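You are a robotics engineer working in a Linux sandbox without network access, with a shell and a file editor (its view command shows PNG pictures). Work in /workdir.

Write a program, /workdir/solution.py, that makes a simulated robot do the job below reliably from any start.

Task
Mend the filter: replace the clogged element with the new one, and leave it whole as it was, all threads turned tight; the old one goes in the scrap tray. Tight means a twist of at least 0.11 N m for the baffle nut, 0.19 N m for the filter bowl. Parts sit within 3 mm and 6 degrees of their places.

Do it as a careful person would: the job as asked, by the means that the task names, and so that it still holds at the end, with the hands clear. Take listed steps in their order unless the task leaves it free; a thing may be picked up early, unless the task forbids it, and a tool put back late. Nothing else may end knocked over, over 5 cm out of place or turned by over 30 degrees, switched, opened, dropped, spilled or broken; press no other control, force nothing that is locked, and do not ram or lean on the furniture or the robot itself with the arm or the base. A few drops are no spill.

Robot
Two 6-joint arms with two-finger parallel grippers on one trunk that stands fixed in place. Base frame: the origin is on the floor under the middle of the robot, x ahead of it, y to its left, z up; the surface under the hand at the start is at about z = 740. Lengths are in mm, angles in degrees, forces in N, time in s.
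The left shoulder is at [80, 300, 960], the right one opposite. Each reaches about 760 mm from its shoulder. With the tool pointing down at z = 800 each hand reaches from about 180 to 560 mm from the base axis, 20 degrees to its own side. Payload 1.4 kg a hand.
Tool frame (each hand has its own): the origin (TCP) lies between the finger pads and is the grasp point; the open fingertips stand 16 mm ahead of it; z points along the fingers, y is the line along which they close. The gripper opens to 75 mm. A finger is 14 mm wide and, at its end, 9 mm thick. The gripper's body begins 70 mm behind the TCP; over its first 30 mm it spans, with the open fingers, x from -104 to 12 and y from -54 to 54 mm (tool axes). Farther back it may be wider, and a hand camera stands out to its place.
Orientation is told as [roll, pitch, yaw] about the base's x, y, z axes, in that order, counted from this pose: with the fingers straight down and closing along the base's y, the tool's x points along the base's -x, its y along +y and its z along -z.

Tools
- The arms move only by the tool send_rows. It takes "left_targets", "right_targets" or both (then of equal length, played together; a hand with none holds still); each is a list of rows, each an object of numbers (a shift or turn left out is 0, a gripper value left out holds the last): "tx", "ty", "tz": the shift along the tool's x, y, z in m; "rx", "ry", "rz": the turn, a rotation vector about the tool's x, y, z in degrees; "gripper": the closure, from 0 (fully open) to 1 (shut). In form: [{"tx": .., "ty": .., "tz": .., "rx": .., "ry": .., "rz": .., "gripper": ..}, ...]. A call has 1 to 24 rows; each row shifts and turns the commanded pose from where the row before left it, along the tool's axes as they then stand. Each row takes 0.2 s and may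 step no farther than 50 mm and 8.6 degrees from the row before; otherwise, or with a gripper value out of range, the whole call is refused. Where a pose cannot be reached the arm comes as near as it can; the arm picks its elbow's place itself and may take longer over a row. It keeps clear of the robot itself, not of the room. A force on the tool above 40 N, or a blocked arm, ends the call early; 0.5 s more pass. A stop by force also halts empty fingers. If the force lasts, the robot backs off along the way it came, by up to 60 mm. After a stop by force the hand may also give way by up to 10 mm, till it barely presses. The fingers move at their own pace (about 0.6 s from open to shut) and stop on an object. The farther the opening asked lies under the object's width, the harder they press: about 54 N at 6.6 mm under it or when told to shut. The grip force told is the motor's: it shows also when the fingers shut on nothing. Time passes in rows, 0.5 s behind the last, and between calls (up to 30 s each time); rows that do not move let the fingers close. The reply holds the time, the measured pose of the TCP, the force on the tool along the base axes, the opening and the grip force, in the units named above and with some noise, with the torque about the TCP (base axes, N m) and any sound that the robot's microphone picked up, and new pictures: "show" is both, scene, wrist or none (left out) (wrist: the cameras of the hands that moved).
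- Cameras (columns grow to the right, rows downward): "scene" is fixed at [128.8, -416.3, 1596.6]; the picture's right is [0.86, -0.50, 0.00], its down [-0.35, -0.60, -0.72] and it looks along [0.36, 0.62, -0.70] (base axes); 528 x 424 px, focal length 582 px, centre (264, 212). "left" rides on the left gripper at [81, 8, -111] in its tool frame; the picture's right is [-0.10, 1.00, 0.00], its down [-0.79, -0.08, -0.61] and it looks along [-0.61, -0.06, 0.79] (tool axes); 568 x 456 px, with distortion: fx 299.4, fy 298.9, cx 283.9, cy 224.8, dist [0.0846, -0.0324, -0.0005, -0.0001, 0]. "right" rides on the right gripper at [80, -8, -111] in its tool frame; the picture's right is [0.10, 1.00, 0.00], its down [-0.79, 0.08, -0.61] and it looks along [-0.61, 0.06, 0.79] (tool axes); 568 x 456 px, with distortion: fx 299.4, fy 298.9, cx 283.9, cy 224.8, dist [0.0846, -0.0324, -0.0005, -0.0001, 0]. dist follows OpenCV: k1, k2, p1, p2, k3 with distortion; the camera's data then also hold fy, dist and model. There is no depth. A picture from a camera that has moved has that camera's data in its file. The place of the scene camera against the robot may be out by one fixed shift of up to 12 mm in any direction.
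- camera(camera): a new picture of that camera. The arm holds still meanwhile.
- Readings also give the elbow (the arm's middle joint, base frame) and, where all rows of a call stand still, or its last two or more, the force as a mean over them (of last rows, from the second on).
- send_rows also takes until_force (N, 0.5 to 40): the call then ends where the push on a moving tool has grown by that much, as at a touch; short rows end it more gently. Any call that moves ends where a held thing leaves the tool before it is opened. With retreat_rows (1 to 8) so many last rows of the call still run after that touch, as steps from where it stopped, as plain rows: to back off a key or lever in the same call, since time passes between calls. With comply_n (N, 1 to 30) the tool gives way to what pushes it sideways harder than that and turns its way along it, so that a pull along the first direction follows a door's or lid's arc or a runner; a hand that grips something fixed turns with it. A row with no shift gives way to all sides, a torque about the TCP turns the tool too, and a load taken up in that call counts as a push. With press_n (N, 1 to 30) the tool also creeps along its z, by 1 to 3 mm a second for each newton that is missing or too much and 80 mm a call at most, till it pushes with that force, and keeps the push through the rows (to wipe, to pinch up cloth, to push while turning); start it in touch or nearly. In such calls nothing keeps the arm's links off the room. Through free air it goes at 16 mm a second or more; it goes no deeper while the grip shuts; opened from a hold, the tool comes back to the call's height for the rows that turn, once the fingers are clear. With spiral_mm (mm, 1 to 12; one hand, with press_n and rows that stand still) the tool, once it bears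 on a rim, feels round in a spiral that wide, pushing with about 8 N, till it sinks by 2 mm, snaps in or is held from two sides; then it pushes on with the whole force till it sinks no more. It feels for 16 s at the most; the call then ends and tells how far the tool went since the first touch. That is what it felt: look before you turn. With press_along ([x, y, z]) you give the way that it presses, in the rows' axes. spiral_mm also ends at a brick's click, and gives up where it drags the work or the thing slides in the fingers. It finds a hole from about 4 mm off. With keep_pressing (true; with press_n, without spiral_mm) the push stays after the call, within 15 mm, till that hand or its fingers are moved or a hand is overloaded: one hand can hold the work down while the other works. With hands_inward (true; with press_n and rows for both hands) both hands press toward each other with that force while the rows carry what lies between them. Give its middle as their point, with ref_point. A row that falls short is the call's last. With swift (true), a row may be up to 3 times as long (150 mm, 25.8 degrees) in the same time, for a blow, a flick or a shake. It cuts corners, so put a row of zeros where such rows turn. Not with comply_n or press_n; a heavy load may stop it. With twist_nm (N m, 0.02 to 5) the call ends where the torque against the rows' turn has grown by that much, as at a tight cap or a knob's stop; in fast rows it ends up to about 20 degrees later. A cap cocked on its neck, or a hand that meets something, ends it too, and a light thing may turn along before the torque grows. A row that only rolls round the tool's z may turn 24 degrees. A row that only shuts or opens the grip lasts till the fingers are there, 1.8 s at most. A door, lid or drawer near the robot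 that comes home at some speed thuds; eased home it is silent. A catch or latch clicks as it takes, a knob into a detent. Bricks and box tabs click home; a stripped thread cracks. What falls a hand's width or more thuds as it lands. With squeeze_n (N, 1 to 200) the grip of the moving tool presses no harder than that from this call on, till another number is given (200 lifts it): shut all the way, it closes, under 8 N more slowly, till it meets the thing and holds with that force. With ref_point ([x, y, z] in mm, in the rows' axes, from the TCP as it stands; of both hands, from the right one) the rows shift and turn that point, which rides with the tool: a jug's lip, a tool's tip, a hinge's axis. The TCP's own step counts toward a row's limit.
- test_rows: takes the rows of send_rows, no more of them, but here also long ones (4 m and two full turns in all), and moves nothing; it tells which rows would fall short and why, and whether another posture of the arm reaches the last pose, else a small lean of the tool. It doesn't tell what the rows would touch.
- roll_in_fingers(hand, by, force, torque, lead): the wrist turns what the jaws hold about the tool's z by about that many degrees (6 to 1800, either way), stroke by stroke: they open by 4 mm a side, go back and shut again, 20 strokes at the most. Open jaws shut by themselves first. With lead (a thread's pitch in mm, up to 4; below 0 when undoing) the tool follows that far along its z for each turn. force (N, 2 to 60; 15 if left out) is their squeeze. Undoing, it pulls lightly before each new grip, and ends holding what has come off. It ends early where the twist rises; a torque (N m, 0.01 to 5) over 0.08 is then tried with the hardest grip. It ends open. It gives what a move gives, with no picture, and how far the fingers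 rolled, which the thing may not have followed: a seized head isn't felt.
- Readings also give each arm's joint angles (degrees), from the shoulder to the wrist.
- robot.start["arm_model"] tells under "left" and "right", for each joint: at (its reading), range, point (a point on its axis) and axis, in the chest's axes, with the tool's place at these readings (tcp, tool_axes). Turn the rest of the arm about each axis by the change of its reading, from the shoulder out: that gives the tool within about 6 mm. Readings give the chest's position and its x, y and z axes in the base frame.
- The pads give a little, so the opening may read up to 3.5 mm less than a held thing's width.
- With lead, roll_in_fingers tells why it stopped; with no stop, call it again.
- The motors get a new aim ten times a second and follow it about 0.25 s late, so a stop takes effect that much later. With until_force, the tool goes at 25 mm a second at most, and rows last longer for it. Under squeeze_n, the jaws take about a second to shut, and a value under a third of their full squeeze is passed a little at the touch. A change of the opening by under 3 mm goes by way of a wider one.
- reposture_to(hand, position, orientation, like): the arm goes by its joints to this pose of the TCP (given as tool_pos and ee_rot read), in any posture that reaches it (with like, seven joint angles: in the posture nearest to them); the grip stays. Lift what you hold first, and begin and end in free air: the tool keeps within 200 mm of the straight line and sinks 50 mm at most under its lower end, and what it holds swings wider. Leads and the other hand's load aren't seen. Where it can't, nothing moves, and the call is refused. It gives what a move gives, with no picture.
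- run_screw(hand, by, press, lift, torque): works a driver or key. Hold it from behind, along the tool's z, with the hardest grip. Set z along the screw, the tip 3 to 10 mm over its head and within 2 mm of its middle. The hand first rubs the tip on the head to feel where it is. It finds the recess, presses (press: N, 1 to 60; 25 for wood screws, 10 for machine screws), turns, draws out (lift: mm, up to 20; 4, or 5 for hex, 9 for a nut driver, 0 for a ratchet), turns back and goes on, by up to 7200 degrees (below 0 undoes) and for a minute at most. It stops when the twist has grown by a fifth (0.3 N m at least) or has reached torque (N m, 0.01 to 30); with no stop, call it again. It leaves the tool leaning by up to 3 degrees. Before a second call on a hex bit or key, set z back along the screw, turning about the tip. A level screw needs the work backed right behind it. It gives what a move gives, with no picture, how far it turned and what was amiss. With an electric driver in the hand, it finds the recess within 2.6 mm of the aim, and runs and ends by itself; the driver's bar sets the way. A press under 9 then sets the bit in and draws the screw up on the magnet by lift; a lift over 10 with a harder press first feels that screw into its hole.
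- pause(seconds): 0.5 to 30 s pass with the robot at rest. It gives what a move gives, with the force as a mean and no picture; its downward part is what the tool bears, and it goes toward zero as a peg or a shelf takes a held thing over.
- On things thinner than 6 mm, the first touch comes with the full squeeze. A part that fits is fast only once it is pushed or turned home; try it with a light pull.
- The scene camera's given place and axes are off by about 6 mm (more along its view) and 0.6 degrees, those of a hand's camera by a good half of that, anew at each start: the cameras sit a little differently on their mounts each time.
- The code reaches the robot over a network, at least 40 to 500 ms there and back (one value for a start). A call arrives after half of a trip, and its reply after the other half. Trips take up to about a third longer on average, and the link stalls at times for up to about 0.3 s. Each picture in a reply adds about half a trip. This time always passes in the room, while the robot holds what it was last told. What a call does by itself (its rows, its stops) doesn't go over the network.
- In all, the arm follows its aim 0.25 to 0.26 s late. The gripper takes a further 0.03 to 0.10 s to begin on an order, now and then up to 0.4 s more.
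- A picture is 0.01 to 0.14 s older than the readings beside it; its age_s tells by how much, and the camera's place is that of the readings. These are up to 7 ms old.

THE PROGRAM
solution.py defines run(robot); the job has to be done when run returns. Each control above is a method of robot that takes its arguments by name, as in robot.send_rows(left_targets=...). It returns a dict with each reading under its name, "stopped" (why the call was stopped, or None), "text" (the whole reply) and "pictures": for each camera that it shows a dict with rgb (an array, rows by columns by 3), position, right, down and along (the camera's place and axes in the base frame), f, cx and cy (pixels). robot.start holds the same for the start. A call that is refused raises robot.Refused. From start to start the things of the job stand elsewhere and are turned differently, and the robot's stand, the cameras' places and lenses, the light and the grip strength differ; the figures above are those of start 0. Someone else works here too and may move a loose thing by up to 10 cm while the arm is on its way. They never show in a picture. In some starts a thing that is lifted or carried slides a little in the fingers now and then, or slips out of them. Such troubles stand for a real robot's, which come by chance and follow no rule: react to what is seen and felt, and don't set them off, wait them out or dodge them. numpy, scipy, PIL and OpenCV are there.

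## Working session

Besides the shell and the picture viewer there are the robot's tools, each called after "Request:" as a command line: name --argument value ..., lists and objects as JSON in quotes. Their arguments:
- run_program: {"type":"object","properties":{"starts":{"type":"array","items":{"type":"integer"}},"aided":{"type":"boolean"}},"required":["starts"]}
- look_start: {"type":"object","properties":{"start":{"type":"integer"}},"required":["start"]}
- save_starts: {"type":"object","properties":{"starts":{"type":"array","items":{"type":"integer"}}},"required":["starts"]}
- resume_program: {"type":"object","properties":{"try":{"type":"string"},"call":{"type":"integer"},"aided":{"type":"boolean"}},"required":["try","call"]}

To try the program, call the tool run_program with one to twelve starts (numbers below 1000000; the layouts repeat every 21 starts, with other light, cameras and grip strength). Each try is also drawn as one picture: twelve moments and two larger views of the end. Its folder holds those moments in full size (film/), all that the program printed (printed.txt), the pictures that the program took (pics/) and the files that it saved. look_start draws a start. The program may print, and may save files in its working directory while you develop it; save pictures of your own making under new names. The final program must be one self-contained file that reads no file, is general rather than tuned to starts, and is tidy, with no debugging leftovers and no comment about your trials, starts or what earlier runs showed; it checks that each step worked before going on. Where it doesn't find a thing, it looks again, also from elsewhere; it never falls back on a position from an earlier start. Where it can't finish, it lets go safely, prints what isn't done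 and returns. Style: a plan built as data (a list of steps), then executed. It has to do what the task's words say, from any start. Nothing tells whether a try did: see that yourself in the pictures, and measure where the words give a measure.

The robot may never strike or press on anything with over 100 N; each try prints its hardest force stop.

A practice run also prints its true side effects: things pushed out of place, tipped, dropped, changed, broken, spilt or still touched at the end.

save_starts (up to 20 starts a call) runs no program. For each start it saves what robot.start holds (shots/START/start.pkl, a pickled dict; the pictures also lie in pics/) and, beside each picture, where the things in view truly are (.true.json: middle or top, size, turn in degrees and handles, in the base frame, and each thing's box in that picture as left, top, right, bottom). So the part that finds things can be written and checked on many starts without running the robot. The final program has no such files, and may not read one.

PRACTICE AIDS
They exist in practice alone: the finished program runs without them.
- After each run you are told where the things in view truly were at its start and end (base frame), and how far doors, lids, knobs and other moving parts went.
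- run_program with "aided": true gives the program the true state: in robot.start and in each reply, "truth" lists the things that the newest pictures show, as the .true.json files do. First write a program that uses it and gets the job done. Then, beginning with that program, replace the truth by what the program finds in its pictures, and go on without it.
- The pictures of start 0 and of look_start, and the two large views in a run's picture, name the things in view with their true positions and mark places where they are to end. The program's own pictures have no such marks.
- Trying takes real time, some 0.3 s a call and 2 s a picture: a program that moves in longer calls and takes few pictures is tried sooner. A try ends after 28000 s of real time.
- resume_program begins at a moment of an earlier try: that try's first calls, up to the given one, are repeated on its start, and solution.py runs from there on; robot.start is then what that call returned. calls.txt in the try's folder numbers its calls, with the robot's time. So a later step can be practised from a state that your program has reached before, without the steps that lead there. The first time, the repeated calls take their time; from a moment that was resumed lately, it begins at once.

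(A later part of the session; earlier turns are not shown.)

View /workdir/dev/z.png

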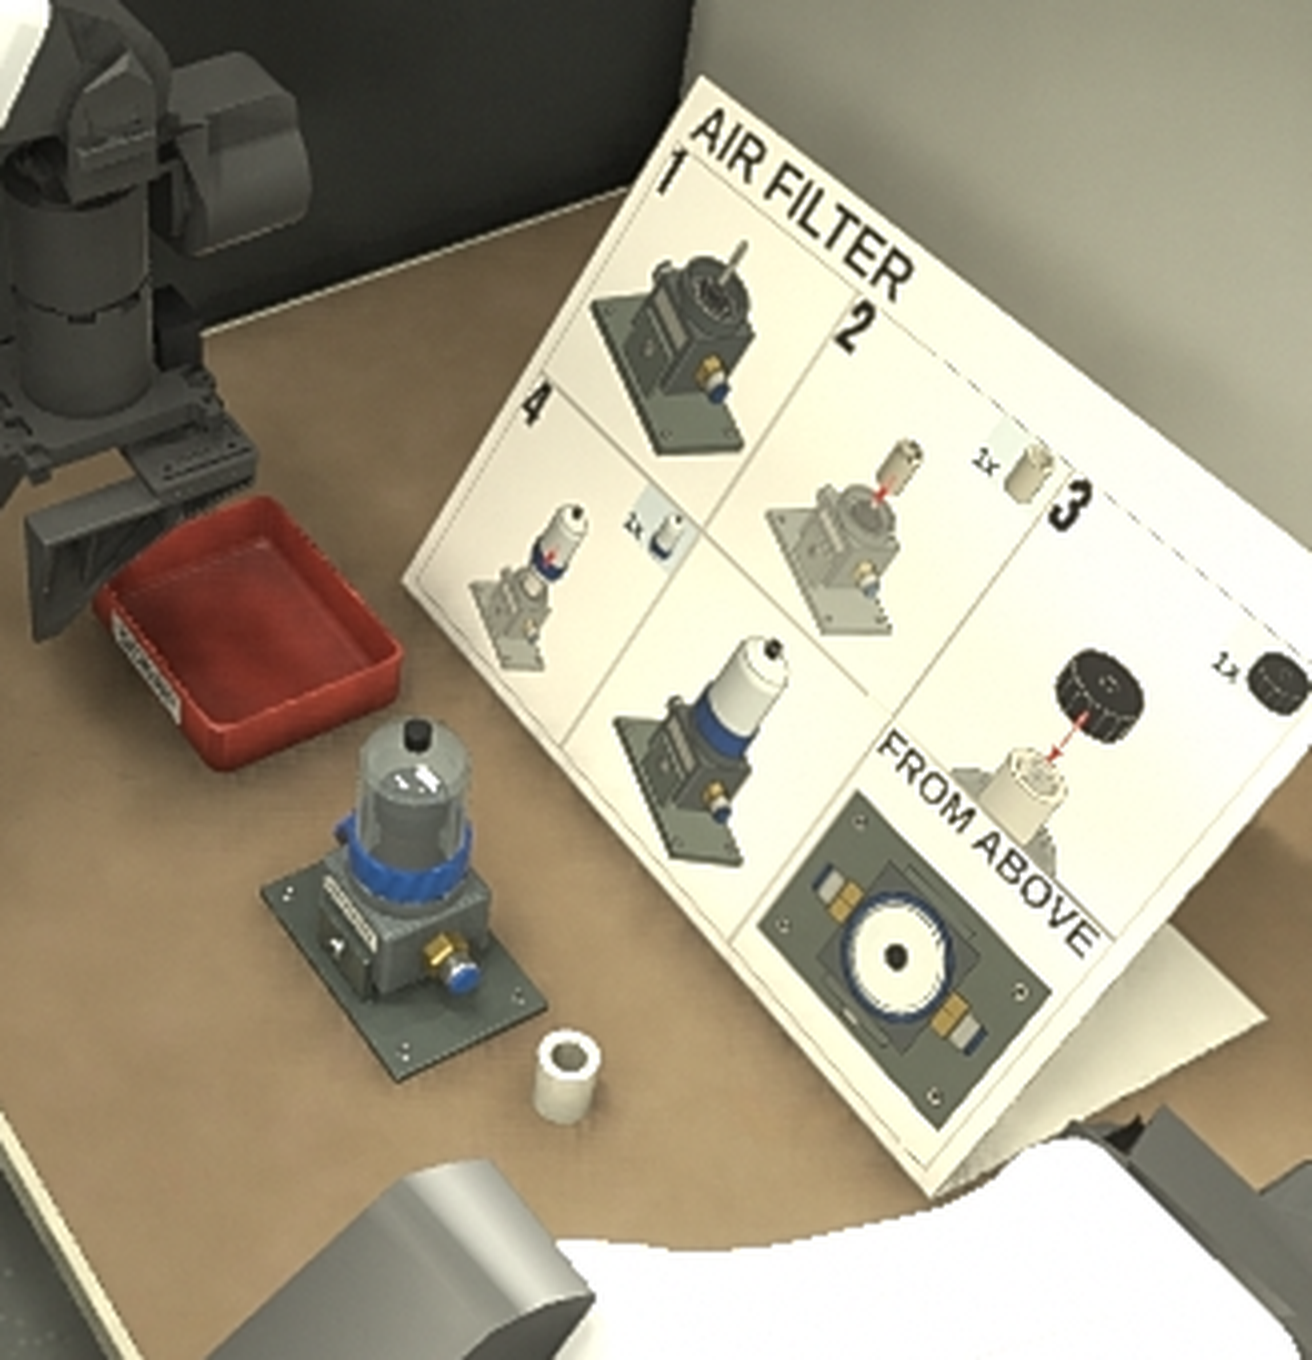

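View /workdir/dev/m0.png

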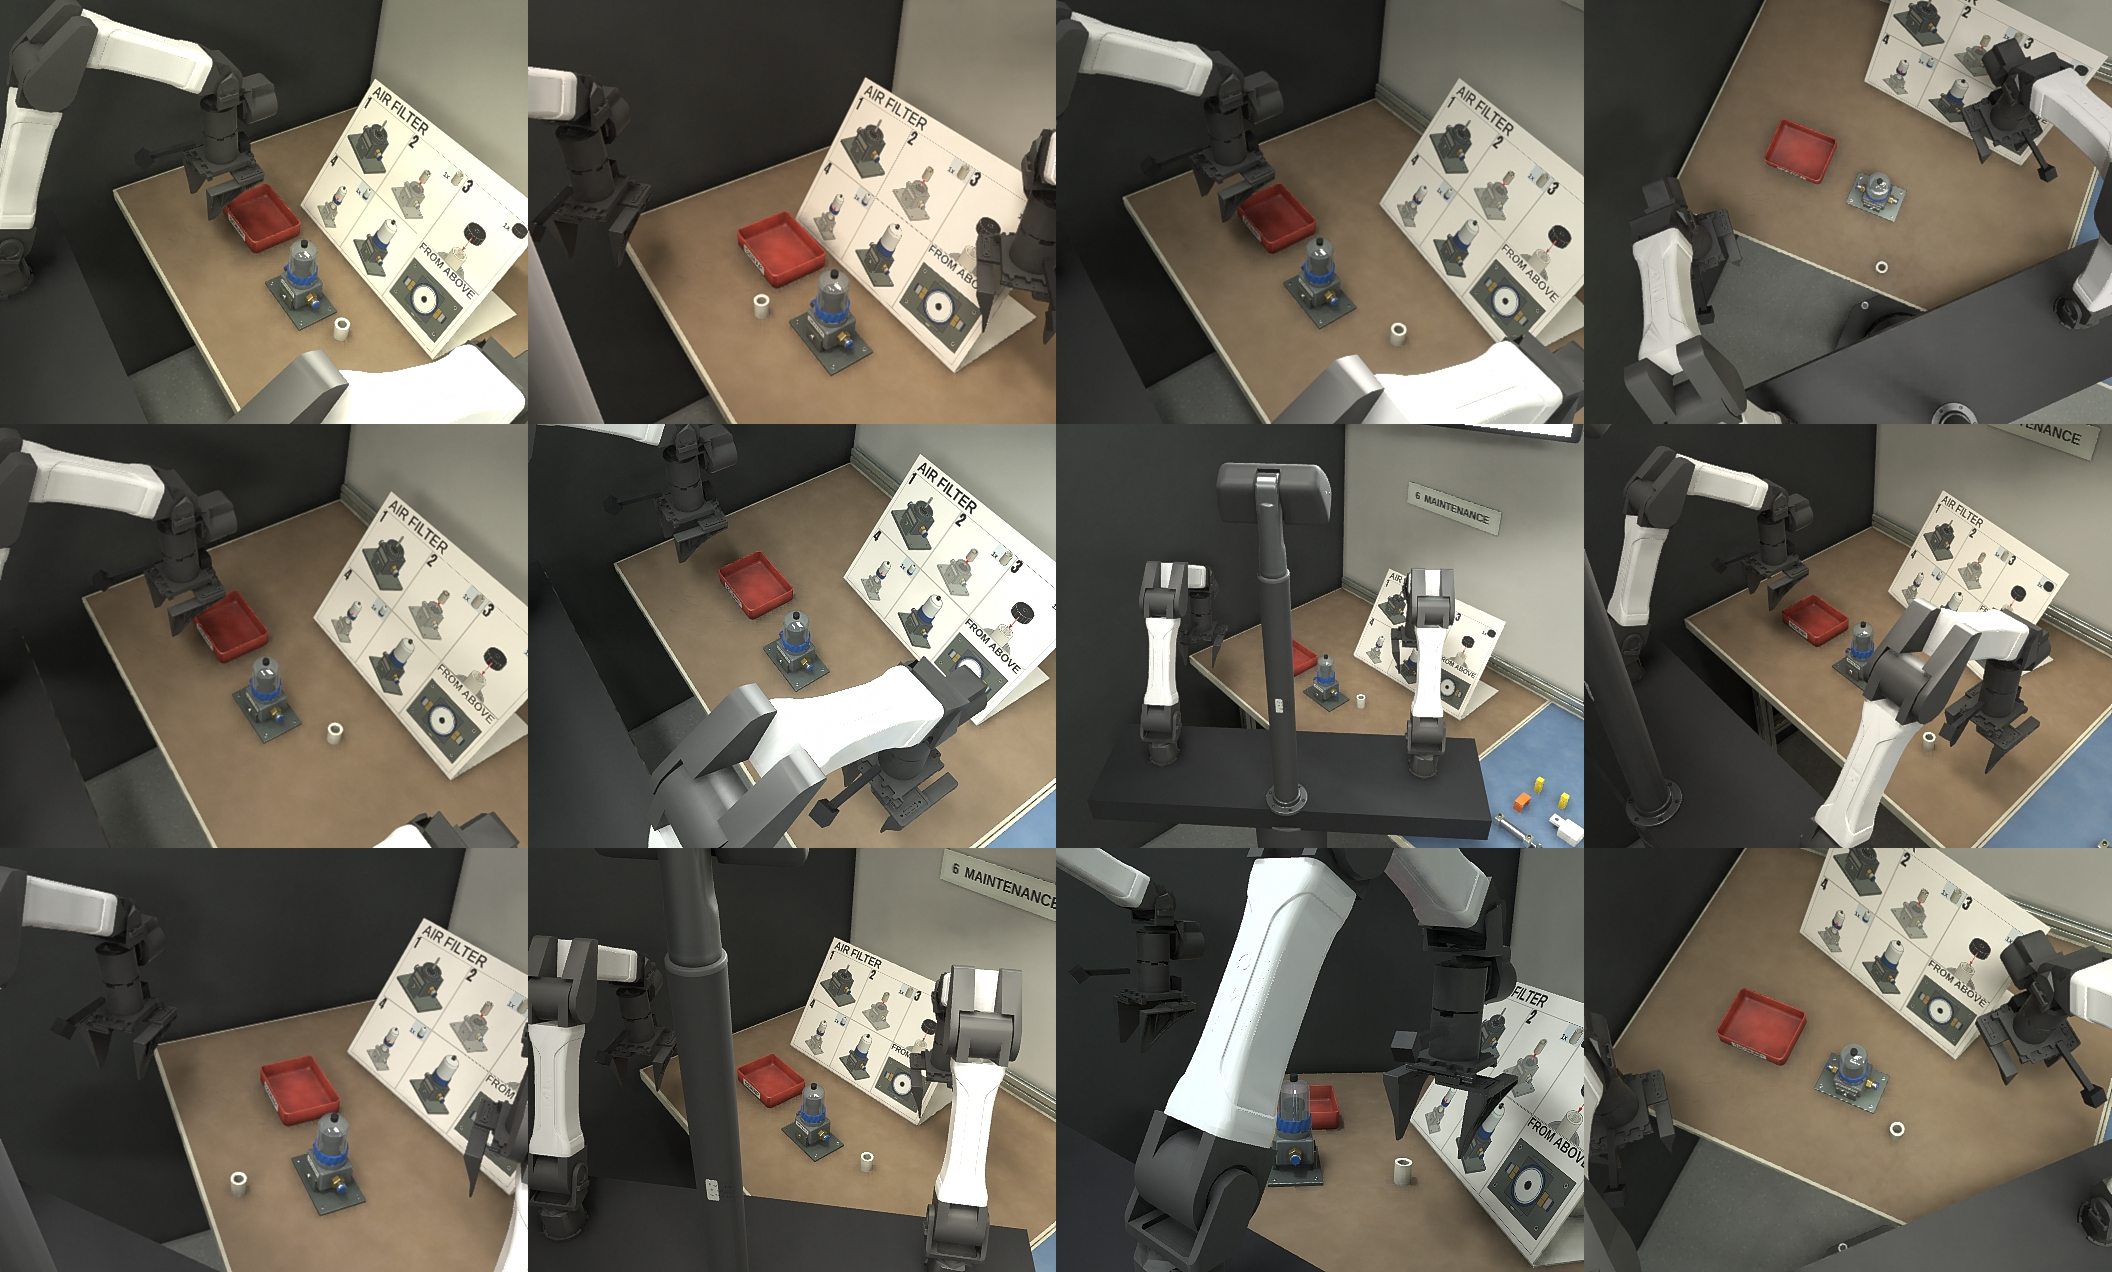

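View /workdir/dev/m1.png

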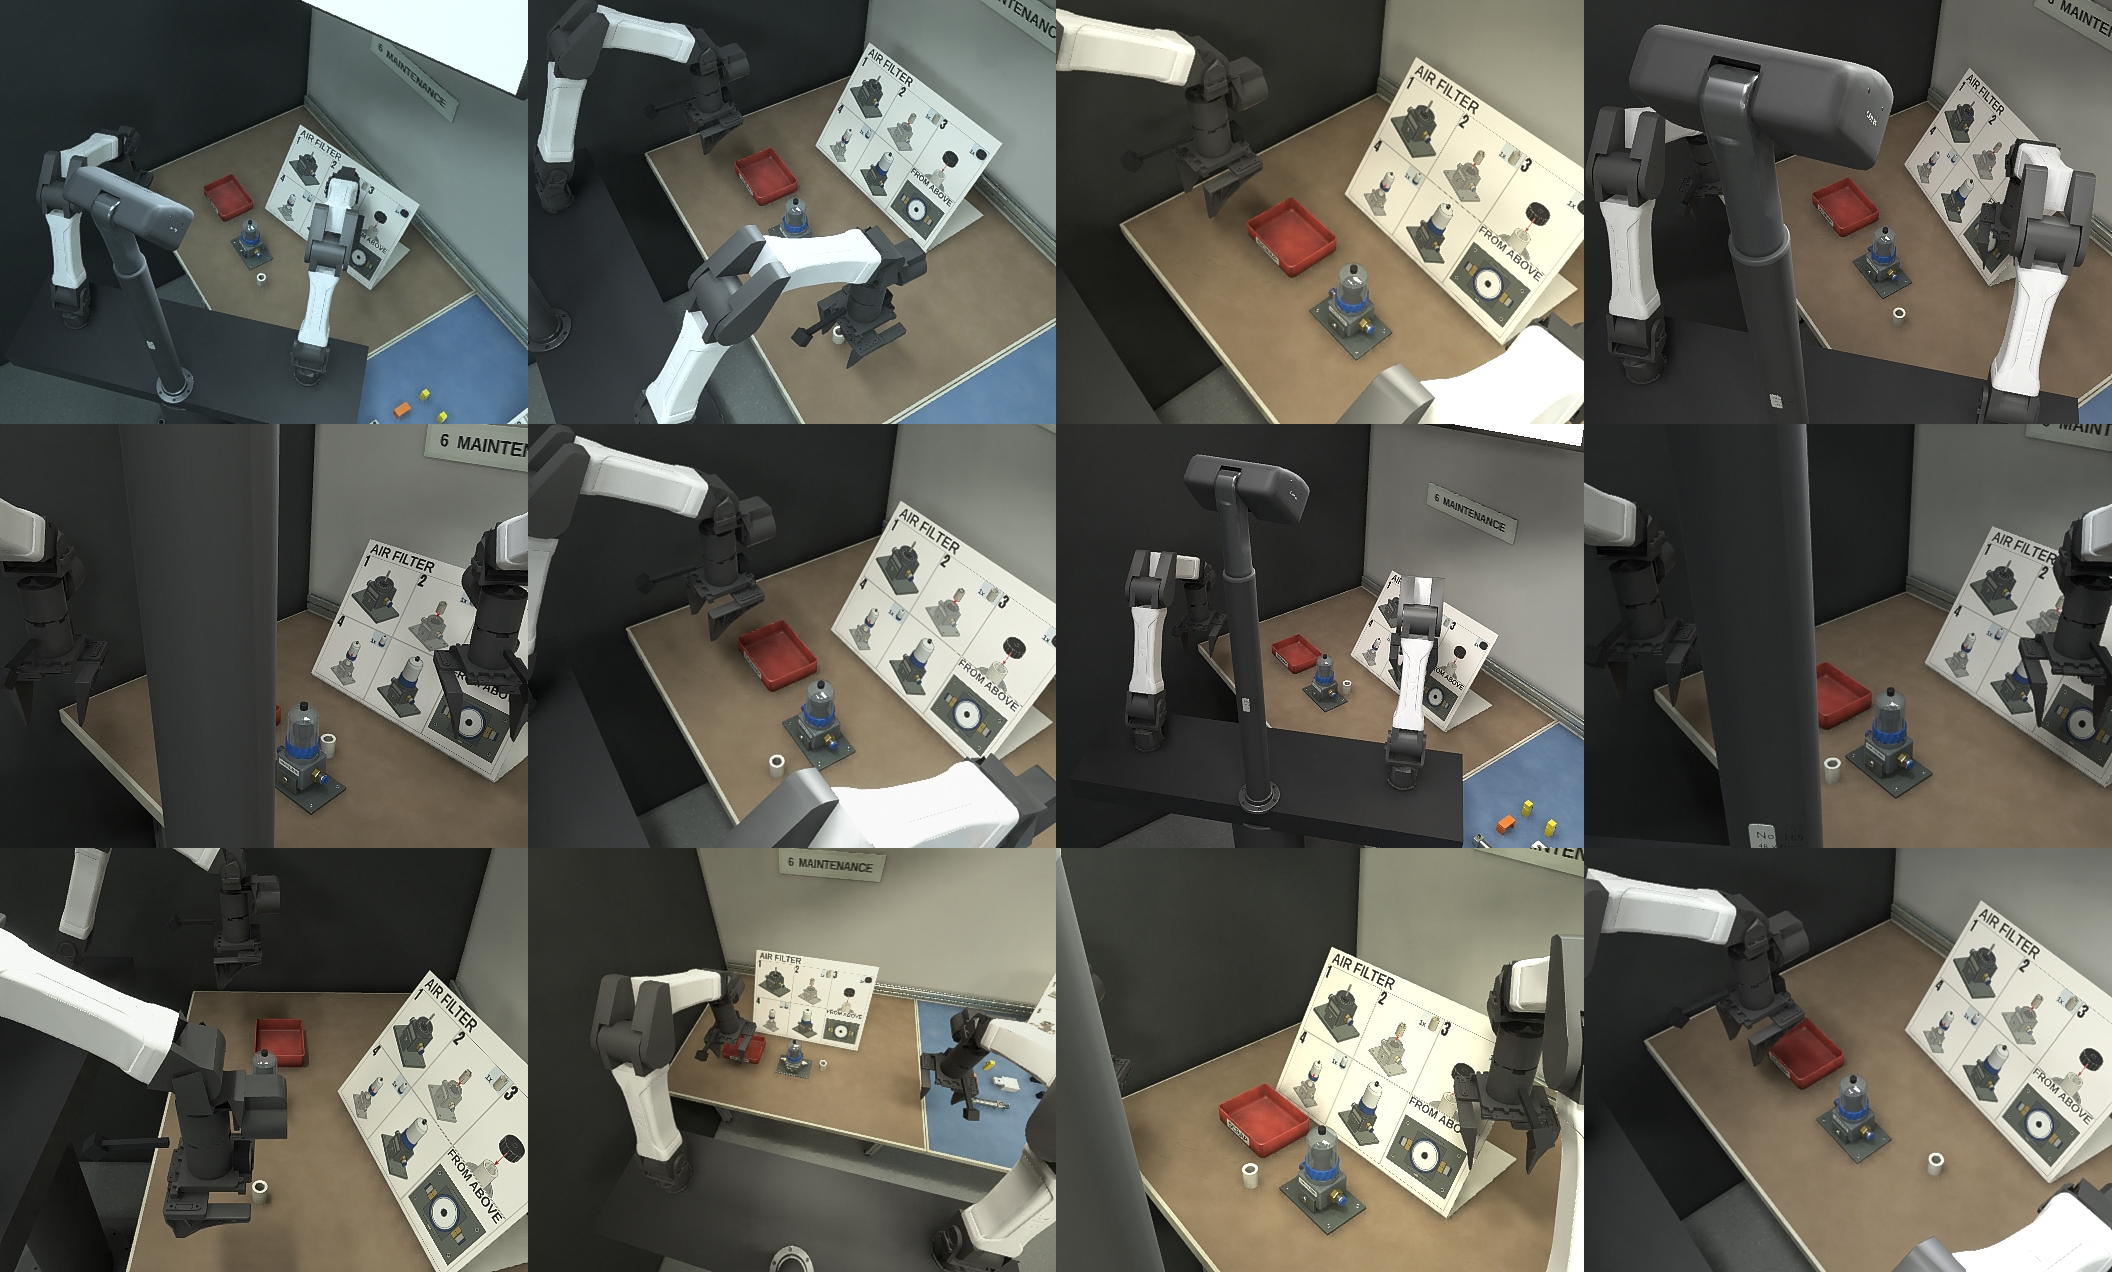

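```bash
cd /workdir; cat > dev/m.py <<'E'
import pickle,json,numpy as np
from PIL import Image
W=Image.new('RGB',(568*3,456*2))
for i,(s,c) in enumerate([(0,'left'),(2,'left'),(4,'left'),(1,'right'),(5,'right'),(6,'right')]):
    W.paste(Image.open(f'shots/{s}/pics/000_{c}.png'),(568*(i%3),456*(i//3)))
W.save('dev/z.png')
from scipy.spatial.transform import Rotation as R
R0=np.diag([-1,1,-1.])
for s in range(0,40,3):
    d=pickle.load(open(f'shots/{s}/start.pkl','rb'))
    for h in ('left','right'):
        p=d['pictures'][h]
        Rt=R.from_euler('xyz',d[h+'_ee_rot'],degrees=True).as_matrix()@R0
        print(s,h,np.round(Rt.T@(p['position']-d[h+'_tool_pos']),1),np.round(Rt.T@p['right'],3),np.round(Rt.T@p['along'],3),p['f'],p['fy'],p['cx'],p['cy'],p['dist'],p['rgb'].shape)
E
python3 dev/m.py
```

```text
0 left [  81.1    6.8 -111.6] [-0.098  0.995 -0.001] [-0.609 -0.059  0.791] 299.4 298.9 283.9 224.8 [ 0.0846 -0.0324 -0.0005 -0.0001  0.    ] (456, 568, 3)
0 right [  80.    -7.5 -111.7] [ 0.099  0.995 -0.   ] [-0.609  0.061  0.791] 299.4 298.9 283.9 224.8 [ 0.0846 -0.0324 -0.0005 -0.0001  0.    ] (456, 568, 3)
3 left [  81.4    8.3 -111.3] [-0.097  0.995 -0.   ] [-0.609 -0.06   0.791] 299.4 298.9 283.9 224.8 [ 0.0846 -0.0324 -0.0005 -0.0001  0.    ] (456, 568, 3)
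3 right [  80.5   -8.3 -111.3] [ 0.098  0.995 -0.   ] [-0.609  0.06   0.791] 299.4 298.9 283.9 224.8 [ 0.0846 -0.0324 -0.0005 -0.0001  0.    ] (456, 568, 3)
6 left [  80.5    8.7 -111.6] [-0.099  0.995  0.001] [-0.609 -0.061  0.791] 299.4 298.9 283.9 224.8 [ 0.0846 -0.0324 -0.0005 -0.0001  0.    ] (456, 568, 3)
6 right [  80.2   -8.2 -111.7] [0.096 0.995 0.002] [-0.609  0.057  0.791] 299.4 298.9 283.9 224.8 [ 0.0846 -0.0324 -0.0005 -0.0001  0.    ] (456, 568, 3)
9 left [  79.4    7.8 -111.5] [-0.097  0.995  0.   ] [-0.608 -0.06   0.792] 299.4 298.9 283.9 224.8 [ 0.0846 -0.0324 -0.0005 -0.0001  0.    ] (456, 568, 3)
9 right [  80.7   -7.9 -111.6] [0.098 0.995 0.   ] [-0.609  0.06   0.791] 299.4 298.9 283.9 224.8 [ 0.0846 -0.0324 -0.0005 -0.0001  0.    ] (456, 568, 3)
12 left [  79.8    8.8 -111.3] [-0.099  0.995 -0.   ] [-0.61 -0.06  0.79] 299.4 298.9 283.9 224.8 [ 0.0846 -0.0324 -0.0005 -0.0001  0.    ] (456, 568, 3)
12 right [  79.8   -8.3 -110.8] [ 0.097  0.995 -0.001] [-0.61  0.06  0.79] 299.4 298.9 283.9 224.8 [ 0.0846 -0.0324 -0.0005 -0.0001  0.    ] (456, 568, 3)
15 left [  81.3    8.4 -111.3] [-0.098  0.995  0.001] [-0.609 -0.061  0.791] 299.4 298.9 283.9 224.8 [ 0.0846 -0.0324 -0.0005 -0.0001  0.    ] (456, 568, 3)
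15 right [  80.4   -7.9 -111.5] [ 0.096  0.995 -0.   ] [-0.609  0.059  0.791] 299.4 298.9 283.9 224.8 [ 0.0846 -0.0324 -0.0005 -0.0001  0.    ] (456, 568, 3)
18 left [  79.5    8.1 -111.6] [-0.098  0.995 -0.001] [-0.609 -0.059  0.791] 299.4 298.9 283.9 224.8 [ 0.0846 -0.0324 -0.0005 -0.0001  0.    ] (456, 568, 3)
18 right [  80.9   -7.9 -111.6] [ 0.097  0.995 -0.002] [-0.609  0.061  0.791] 299.4 298.9 283.9 224.8 [ 0.0846 -0.0324 -0.0005 -0.0001  0.    ] (456, 568, 3)
21 left [  80.1    7.2 -111.7] [-0.098  0.995  0.002] [-0.61  -0.061  0.79 ] 299.4 298.9 283.9 224.8 [ 0.0846 -0.0324 -0.0005 -0.0001  0.    ] (456, 568, 3)
21 right [  80.6   -7.5 -111.6] [0.098 0.995 0.002] [-0.609  0.058  0.791] 299.4 298.9 283.9 224.8 [ 0.0846 -0.0324 -0.0005 -0.0001  0.    ] (456, 568, 3)
24 left [  80.1    7.1 -111.6] [-0.097  0.995 -0.   ] [-0.609 -0.059  0.791] 299.4 298.9 283.9 224.8 [ 0.0846 -0.0324 -0.0005 -0.0001  0.    ] (456, 568, 3)
24 right [  80.6   -7.5 -111.5] [ 0.098  0.995 -0.001] [-0.609  0.061  0.79 ] 299.4 298.9 283.9 224.8 [ 0.0846 -0.0324 -0.0005 -0.0001  0.    ] (456, 568, 3)
27 left [  80.8    8.5 -111.6] [-0.096  0.995  0.   ] [-0.609 -0.059  0.791] 299.4 298.9 283.9 224.8 [ 0.0846 -0.0324 -0.0005 -0.0001  0.    ] (456, 568, 3)
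27 right [  80.5   -8.1 -111.6] [0.099 0.995 0.001] [-0.61  0.06  0.79] 299.4 298.9 283.9 224.8 [ 0.0846 -0.0324 -0.0005 -0.0001  0.    ] (456, 568, 3)
30 left [  80.4    8.5 -111.3] [-0.099  0.995 -0.001] [-0.61 -0.06  0.79] 299.4 298.9 283.9 224.8 [ 0.0846 -0.0324 -0.0005 -0.0001  0.    ] (456, 568, 3)
30 right [  80.5   -8.2 -111.4] [ 0.096  0.995 -0.001] [-0.61  0.06  0.79] 299.4 298.9 283.9 224.8 [ 0.0846 -0.0324 -0.0005 -0.0001  0.    ] (456, 568, 3)
33 left [  81.5    7.4 -111.6] [-0.096  0.995 -0.001] [-0.607 -0.058  0.792] 299.4 298.9 283.9 224.8 [ 0.0846 -0.0324 -0.0005 -0.0001  0.    ] (456, 568, 3)
33 right [  80.    -8.1 -111.5] [ 0.098  0.995 -0.001] [-0.607  0.061  0.792] 299.4 298.9 283.9 224.8 [ 0.0846 -0.0324 -0.0005 -0.0001  0.    ] (456, 568, 3)
36 left [  81.3    8.5 -110.3] [-0.097  0.995 -0.   ] [-0.609 -0.059  0.791] 299.4 298.9 283.9 224.8 [ 0.0846 -0.0324 -0.0005 -0.0001  0.    ] (456, 568, 3)
36 right [  80.8   -8.1 -111.4] [ 0.098  0.995 -0.001] [-0.609  0.061  0.791] 299.4 298.9 283.9 224.8 [ 0.0846 -0.0324 -0.0005 -0.0001  0.    ] (456, 568, 3)
39 left [  81.6    7.5 -111.6] [-0.098  0.995  0.002] [-0.609 -0.061  0.791] 299.4 298.9 283.9 224.8 [ 0.0846 -0.0324 -0.0005 -0.0001  0.    ] (456, 568, 3)
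39 right [  79.8   -7.7 -111.3] [0.097 0.995 0.   ] [-0.609  0.059  0.791] 299.4 298.9 283.9 224.8 [ 0.0846 -0.0324 -0.0005 -0.0001  0.    ] (456, 568, 3)
```

View /workdir/dev/z.png

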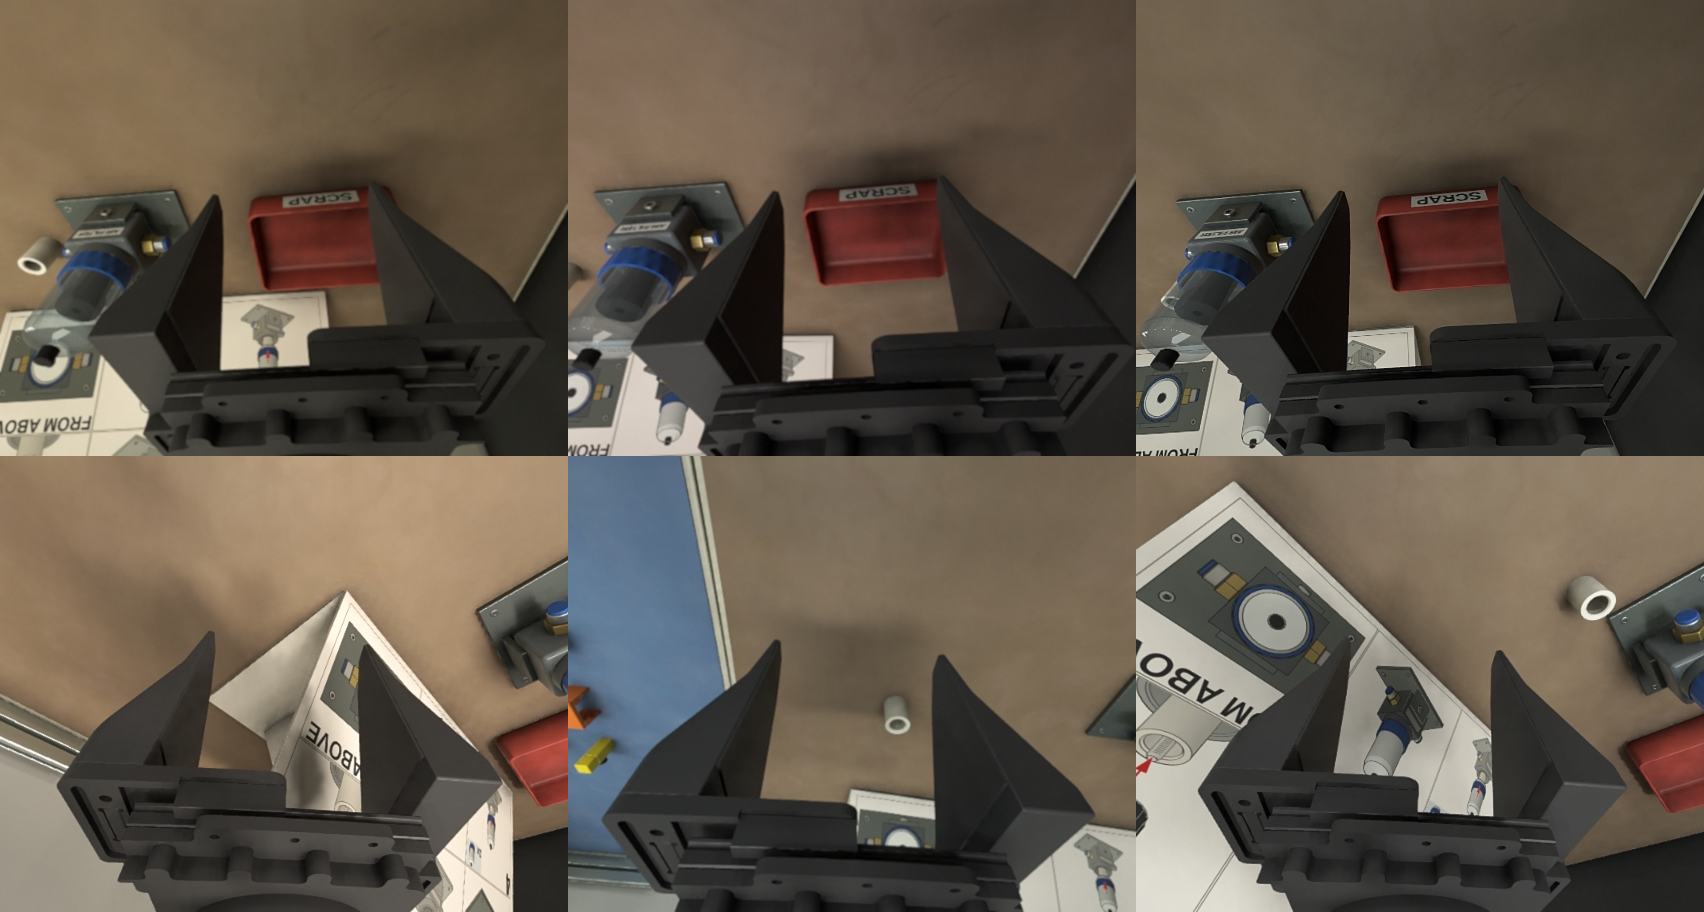

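```bash
cd /workdir; cat > dev/kin.py <<'E'
import pickle,json,numpy as np
from scipy.spatial.transform import Rotation as Rot
from scipy.optimize import least_squares
R0=np.diag([-1,1,-1.])
def rv(v): return Rot.from_rotvec(v).as_matrix()
class Arm:
    def __init__(s,start,h):
        m=start['arm_model'][h]
        s.idx=[i for i in range(7) if np.linalg.norm(m['axis'][i])>.5]
        s.at=np.array(m['at'])[s.idx]; s.rng=np.array(m['range'])[s.idx]
        s.pt=np.array(m['point'])[s.idx]+[0,0,960]; s.ax=np.array(m['axis'])[s.idx]; s.ax/=np.linalg.norm(s.ax,axis=1)[:,None]
        s.p0=np.array(m['tcp'])+[0,0,960]; s.R0=np.array(m['tool_axes']).T
    def fk(s,q,jac=False):
        R=np.eye(3);t=np.zeros(3);A=[];P=[]
        for i in range(6):
            A.append(R@s.ax[i]);P.append(R@s.pt[i]+t)
            Ri=rv(s.ax[i]*np.radians(q[i]-s.at[i]))
            t=R@(s.pt[i]-Ri@s.pt[i])+t;R=R@Ri
        p=R@s.p0+t;Rt=R@s.R0
        if not jac: return p,Rt
        J=np.array([np.r_[np.cross(a,p-c),a] for a,c in zip(A,P)]).T
        return p,Rt,J,P
    def ik(s,p,R,q=None):
        q=s.at.copy() if q is None else q.copy()
        for it in range(60):
            pp,RR,J,_=s.fk(q,True)
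            e=np.r_[p-pp,200*Rot.from_matrix(R@RR.T).as_rotvec()];J[3:]*=200
            if np.linalg.norm(e)<.05: break
            dq=np.degrees(np.linalg.solve(J.T@J+30*np.eye(6),J.T@e))
            dq*=min(1,20/np.abs(dq).max())
            q=np.clip(q+dq,s.rng[:,0],s.rng[:,1])
        return q,np.linalg.norm(e)
def ori(yaw,tilt): return rv([0,0,np.radians(yaw)])@rv([0,-np.radians(tilt),0])@R0
if __name__=='__main__':
    d=pickle.load(open('shots/0/start.pkl','rb'))
    for h,P in [('left',(498,120)),('left',(498,70)),('left',(498,20)),('right',(498,20)),('right',(437,-55)),('left',(437,-55))]:
        a=Arm(d,h)
        for z in (830,870,920):
          for tilt in (0,15,30,45):
            o=''
            for yaw in range(-180,181,10):
                q,e=a.ik(np.array([*P,z]),ori(yaw,tilt))
                o+=('#' if q[2]>25 else '+') if e<.5 else '.'
            print(h,P,z,'%2d'%tilt,o)
    a=Arm(d,'left')
    for r in (400,430,450,460,465,470): print(a.ik(np.array([60+r,300,850]),ori(0,0)))
E
python3 dev/kin.py
```

```text
left (498, 120) 830  0 ....#########################........
left (498, 120) 830 15 .....#######################.........
left (498, 120) 830 30 .....######################..........
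left (498, 120) 830 45 .......###################...........
left (498, 120) 870  0 ....#########......##########........
left (498, 120) 870 15 .....#######################.........
left (498, 120) 870 30 ......####################...........
left (498, 120) 870 45 .......##################............
left (498, 120) 920  0 ....#####...............#####........
left (498, 120) 920 15 .......###################...........
left (498, 120) 920 30 .......##################............
left (498, 120) 920 45 ........#################............
left (498, 70) 830  0 ...#######+..........#######.........
left (498, 70) 830 15 ....#######################..........
left (498, 70) 830 30 ......####################...........
left (498, 70) 830 45 .......##################............
left (498, 70) 870  0 ...######..............#####.........
left (498, 70) 870 15 .....######################..........
left (498, 70) 870 30 ......###################............
left (498, 70) 870 45 .......##################............
left (498, 70) 920  0 ...##.....................##.........
left (498, 70) 920 15 ........###############..............
left (498, 70) 920 30 ........################.............
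left (498, 70) 920 45 ........################.............
left (498, 20) 830  0 ...###+.................###..........
left (498, 20) 830 15 ......##################+............
left (498, 20) 830 30 ......##################.............
left (498, 20) 830 45 .......#################.............
left (498, 20) 870  0 ...##.....................#..........
left (498, 20) 870 15 ........+############+...............
left (498, 20) 870 30 .......################..............
left (498, 20) 870 45 .......################..............
left (498, 20) 920  0 .....................................
left (498, 20) 920 15 .....................................
left (498, 20) 920 30 ........##############...............
left (498, 20) 920 45 ........###############..............
right (498, 20) 830  0 .....................................
right (498, 20) 830 15 ....................+++++............
right (498, 20) 830 30 ...............##############+.......
right (498, 20) 830 45 ..............################.......
right (498, 20) 870  0 .....................................
right (498, 20) 870 15 .....................................
right (498, 20) 870 30 ...............+#############........
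right (498, 20) 870 45 ...............###############.......
right (498, 20) 920  0 .....................................
right (498, 20) 920 15 .....................................
right (498, 20) 920 30 .................##########+.........
right (498, 20) 920 45 ...............##############........
right (437, -55) 830  0 .........#########################...
right (437, -55) 830 15 ..........########################...
right (437, -55) 830 30 ...........######################....
right (437, -55) 830 45 ............####################.....
right (437, -55) 870  0 .........#########################...
right (437, -55) 870 15 ..........########################...
right (437, -55) 870 30 ...........######################....
right (437, -55) 870 45 ............###################......
right (437, -55) 920  0 .........#########........########...
right (437, -55) 920 15 ..........########################...
right (437, -55) 920 30 ............###################......
right (437, -55) 920 45 .............##################......
left (437, -55) 830  0 ..###+.................###...........
left (437, -55) 830 15 ....####################.............
left (437, -55) 830 30 .....##################..............
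left (437, -55) 830 45 ......#################..............
left (437, -55) 870  0 ..##....................##...........
left (437, -55) 870 15 .......+#############+...............
left (437, -55) 870 30 ......################...............
left (437, -55) 870 45 ......################...............
left (437, -55) 920  0 .....................................
left (437, -55) 920 15 .....................................
left (437, -55) 920 30 .......##############................
left (437, -55) 920 45 ......################...............
(array([-3.04132621e-03,  4.29029105e+01,  7.53401197e+01,  6.17585770e+01,
        9.00011856e+01,  3.37040919e-03]), np.float64(0.0012365960280353583))
(array([-3.12603812e-03,  5.07198166e+01,  6.14396831e+01,  6.78390329e+01,
        9.00011853e+01,  3.28505767e-03]), np.float64(0.03772450912483247))
(array([-3.17661479e-03,  5.72315664e+01,  4.93879663e+01,  7.33811145e+01,
        9.00011855e+01,  3.23491673e-03]), np.float64(0.0069770889225879325))
(array([-3.20040915e-03,  6.13617542e+01,  4.15400706e+01,  7.70995592e+01,
        9.00011856e+01,  3.21124939e-03]), np.float64(0.0022576949535217257))
(array([-3.21202866e-03,  6.38878221e+01,  3.66646907e+01,  7.94475320e+01,
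        9.00011854e+01,  3.19937621e-03]), np.float64(0.009855275718073752))
(array([-3.22332356e-03,  6.70874085e+01,  3.04074059e+01,  8.25062876e+01,
        9.00011855e+01,  3.18827724e-03]), np.float64(0.003587675986649491))
```

```bash
cd /workdir; cat > dev/xlib.py <<'E'
import pickle,json,time,os,numpy as np
from scipy.spatial.transform import Rotation as Rot
np.set_printoptions(precision=2,suppress=True,linewidth=200)
R0=np.diag([-1,1,-1.])
def rv(v): return Rot.from_rotvec(v).as_matrix()
def lg(R): return Rot.from_matrix(R).as_rotvec()
def ori(yaw,tilt): return rv([0,0,np.radians(yaw)])@rv([0,-np.radians(tilt),0])@R0
def pose(r,h): return np.array(r[h+'_tool_pos'],float),Rot.from_euler('xyz',r[h+'_ee_rot'],degrees=True).as_matrix()@R0
LOG=[]
class H:
    def __init__(s,robot,h):
        s.robot=robot;s.h=h;s.r=robot.start;s.p,s.R=pose(s.r,h)
    def rows(s,p,R,step=30,dstep=8,n=None):
        w=lg(s.R.T@R)
        n=n or max(1,int(np.ceil(max(np.linalg.norm(p-s.p)/step,np.degrees(np.linalg.norm(w))/dstep))))
        out=[];p0,R00=s.p.copy(),s.R.copy()
        for i in range(1,n+1):
            pi=p0+(p-p0)*i/n;Ri=R00@rv(w*i/n)
            out.append(s.row(pi,Ri))
        return out
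    def row(s,pi,Ri):
        t=s.R.T@(pi-s.p)/1000;a=np.degrees(lg(s.R.T@Ri));s.p,s.R=pi.copy(),Ri.copy()
        return dict(tx=t[0],ty=t[1],tz=t[2],rx=a[0],ry=a[1],rz=a[2])
    def send(s,rows,tag='',**kw):
        for i in range(0,len(rows),24):
            s.r=s.robot.send_rows(**{s.h+'_targets':rows[i:i+24]},**kw)
            s.log(tag)
            if s.r['stopped']: break
        return s.r
    def log(s,tag):
        r=s.r;h=s.h;p,R=pose(r,h)
        print(f"{tag:10s} t={r['time']:.1f} {h[0]} p={p} e={p-s.p} eR={np.degrees(lg(R@s.R.T))} F={r[h+'_force']} T={r[h+'_ft_torque']} w={r[h+'_width']} g={r[h+'_grasp_force']} q={r[h+'_joint angles']} stop={r['stopped']}")
        LOG.append((tag,h,s.p.copy(),s.R.copy(),r))
    def go(s,p,R=None,tag='go',step=30,dstep=8,n=None,**kw):
        return s.send(s.rows(np.array(p,float),s.R if R is None else R,step,dstep,n),tag,**kw)
    def look(s,tag='look',cam=None):
        s.r=s.robot.camera(camera=cam or s.h);s.log(tag);return s.r
def dump(): pickle.dump(LOG,open('log.pkl','wb'))
def thing(r,n):
    for t in r.get('truth',[]):
        if t['name']==n and 'centre' in t: return t
E
cat dev/xlib.py > solution.py; cat >> solution.py <<'E'
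def run(robot):
    print(os.getcwd(),os.listdir('.'),os.path.exists('/workdir/dev'))
    print(robot.start['truth'])
    L=H(robot,'left')
    try:
        for i in range(2): L.send([{'tx':0}],'zero')
        L.go(L.p+[0,0,60],tag='up')
        print(L.r['text'])
        for i in range(2): L.send([{'tx':0}],'zero')
        for d in ([0,0,1],[0,0,1],[0,0,1],[0,0,-1],[0,0,-1],[0,0,-1],[0,0,-1],[0,0,-2],[0,0,-2],[0,0,-2],[0,2,0],[0,2,0],[0,2,0],[0,2,0],[0,-2,0],[0,-2,0],[0,-2,0],[0,-2,0],[-2,0,0],[-2,0,0],[-2,0,0],[2,0,0],[2,0,0],[2,0,0]):
            L.go(L.p+d,tag=str(d))
        C=np.array([498,120,0.])
        for yaw,tilt,back,z in [(-22,30,60,930),(-22,30,80,860),(-70,30,80,860),(-100,30,70,860),(-60,10,60,920),(0,10,60,920),(30,30,80,860),(30,0,20,925),(-22,45,90,830)]:
            R=ori(yaw,tilt);u=np.array([np.cos(np.radians(yaw)),np.sin(np.radians(yaw)),0])
            L.go(np.r_[L.p[:2],max(L.p[2],930)])
            L.go(C-u*back+[0,0,930],R)
            L.go(C-u*back+[0,0,z],R)
            L.look()
        print(L.r['text']);print(L.r['truth']);print(L.r.keys())
    finally: dump()
E
```

```text
(no output)
```

Request:
run_program --starts '[2]' --aided true

```text
start 2: the program crashed; ended at 34 s after 33 calls; force stops 0; side effects: none; picture: runs/003_start2/film.png
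truly, at the start (base frame, mm): element middle [556.0, -30.0, 756.0], turned -156.0 degrees; baffle nut middle [498.0, 120.0, 842.0], turned -90.0 degrees; filter bowl middle [498.0, 120.0, 844.0], turned -90.0 degrees; clogged element middle [498.0, 120.0, 820.0], turned -90.0 degrees; scrap tray top [528.0, 320.0, 744.0], turned -90.0 degrees; scrap tray middle [528.0, 320.0, 757.0], turned -90.0 degrees; feed cylinder middle [498.0, -533.0, 754.0], turned -90.0 degrees; pusher middle [588.0, -597.0, 752.0], turned -90.0 degrees
truly, at the end (base frame, mm): element middle [556.0, -30.0, 756.0], turned -156.0 degrees; baffle nut middle [498.0, 120.0, 842.0], turned -90.0 degrees; filter bowl middle [498.0, 120.0, 844.0], turned -90.0 degrees; clogged element middle [498.0, 120.0, 820.0], turned -90.0 degrees; scrap tray top [528.0, 320.0, 744.0], turned -90.0 degrees; scrap tray middle [528.0, 320.0, 757.0], turned -90.0 degrees; feed cylinder middle [498.0, -533.0, 754.0], turned -90.0 degrees; light sensor middle [652.0, -490.0, 761.0], turned -90.0 degrees; light sensor middle [652.0, -555.0, 761.0], turned -90.0 degrees; pusher middle [588.0, -597.0, 752.0], turned -90.0 degrees; leaflet middle [805.0, 26.0, 873.0], turned -97.0 degrees
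1.   2.  -3.8] eR=[ 0.01  1.1  -0.2 ] F=[2.3, -0.2, 0.6] T=[-0.01, 0.01, -0.03] w=75.0 g=0.1 q=[-0.4, 25.2, 0.0, 84.4, 71.0, 90.1, -1.1] stop=None
[-2, 0, 0] t=25.8 l p=[393.5 303.3 931.9] e=[-0.1  1.9 -5.3] eR=[ 0.01  1.4  -0.2 ] F=[2.1, 0.9, -0.2] T=[0.01, 0.03, -0.01] w=75.0 g=0.0 q=[-0.4, 24.9, 0.0, 85.3, 70.9, 90.1, -1.1] stop=None
[-2, 0, 0] t=26.8 l p=[391.8 303.4 933.2] e=[ 0.2  2.  -4. ] eR=[ 0.01  1.3  -0.2 ] F=[1.5, 0.9, 0.4] T=[0.01, 0.0, 0.02] w=75.0 g=0.1 q=[-0.4, 24.4, 0.0, 85.7, 70.8, 90.1, -1.1] stop=None
[2, 0, 0]  t=27.8 l p=[391.8 303.4 933.2] e=[-1.8  2.  -4. ] eR=[ 0.01  1.3  -0.2 ] F=[1.8, -0.4, -0.1] T=[0.01, 0.01, -0.02] w=75.0 g=0.1 q=[-0.4, 24.4, 0.0, 85.7, 70.8, 90.1, -1.1] stop=None
[2, 0, 0]  t=28.8 l p=[391.8 303.3 933.2] e=[-3.8  1.9 -4. ] eR=[ 0.01  1.3  -0.2 ] F=[-0.2, -0.4, -0.2] T=[0.05, 0.01, -0.01] w=75.0 g=0.1 q=[-0.4, 24.4, 0.0, 85.7, 70.8, 90.1, -1.1] stop=None
[2, 0, 0]  t=29.8 l p=[391.9 303.3 933.2] e=[-5.7  1.9 -4. ] eR=[ 0.01  1.3  -0.2 ] F=[-0.8, -0.5, 0.4] T=[-0.01, 0.0, -0.01] w=75.0 g=0.0 q=[-0.4, 24.4, 0.0, 85.7, 70.8, 90.1, -1.1] stop=None
go         t=30.8 l p=[392.  303.2 933.2] e=[-5.6  1.8 -4. ] eR=[ 0.01  1.3  -0.2 ] F=[-0.1, 0.8, 0.3] T=[0.03, 0.06, -0.04] w=75.0 g=0.0 q=[-0.4, 24.4, 0.0, 85.7, 70.8, 90.1, -1.1] stop=None
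go         t=32.8 l p=[436.4 144.1 920.8] e=[-5.97  1.62 -9.2 ] eR=[ 0.58  3.32 -0.38] F=[2.3, -1.0, 0.3] T=[0.07, 0.01, -0.02] w=75.0 g=0.0 q=[22.2, 16.1, 0.0, 101.0, 36.2, 89.3, 0.2] stop=None
go         t=33.8 l p=[442.2 141.  922.5] e=[-0.17 -1.48 -7.5 ] eR=[-0.04  1.53 -0.44] F=[1.6, -0.9, 0.8] T=[0.02, 0.04, -0.02] w=75.0 g=0.0 q=[22.4, 15.9, 0.0, 101.5, 33.9, 89.5, 0.2] stop=None
Traceback (most recent call last):
  File "solution.py", line 59, in run
    L.look()
    ~~~~~~^^
  File "solution.py", line 37, in look
    s.r=s.robot.camera(camera=cam or s.h);s.log(tag);return s.r
                                          ~~~~~^^^^^
  File "solution.py", line 31, in log
    r=s.r;h=s.h;p,R=pose(r,h)
                    ~~~~^^^^^
  File "solution.py", line 8, in pose
    def pose(r,h): return np.array(r[h+'_tool_pos'],float),Rot.from_euler('xyz',r[h+'_ee_rot'],degrees=True).as_matrix()@R0
                                   ~^^^^^^^^^^^^^^^
KeyError: 'left_tool_pos'
```

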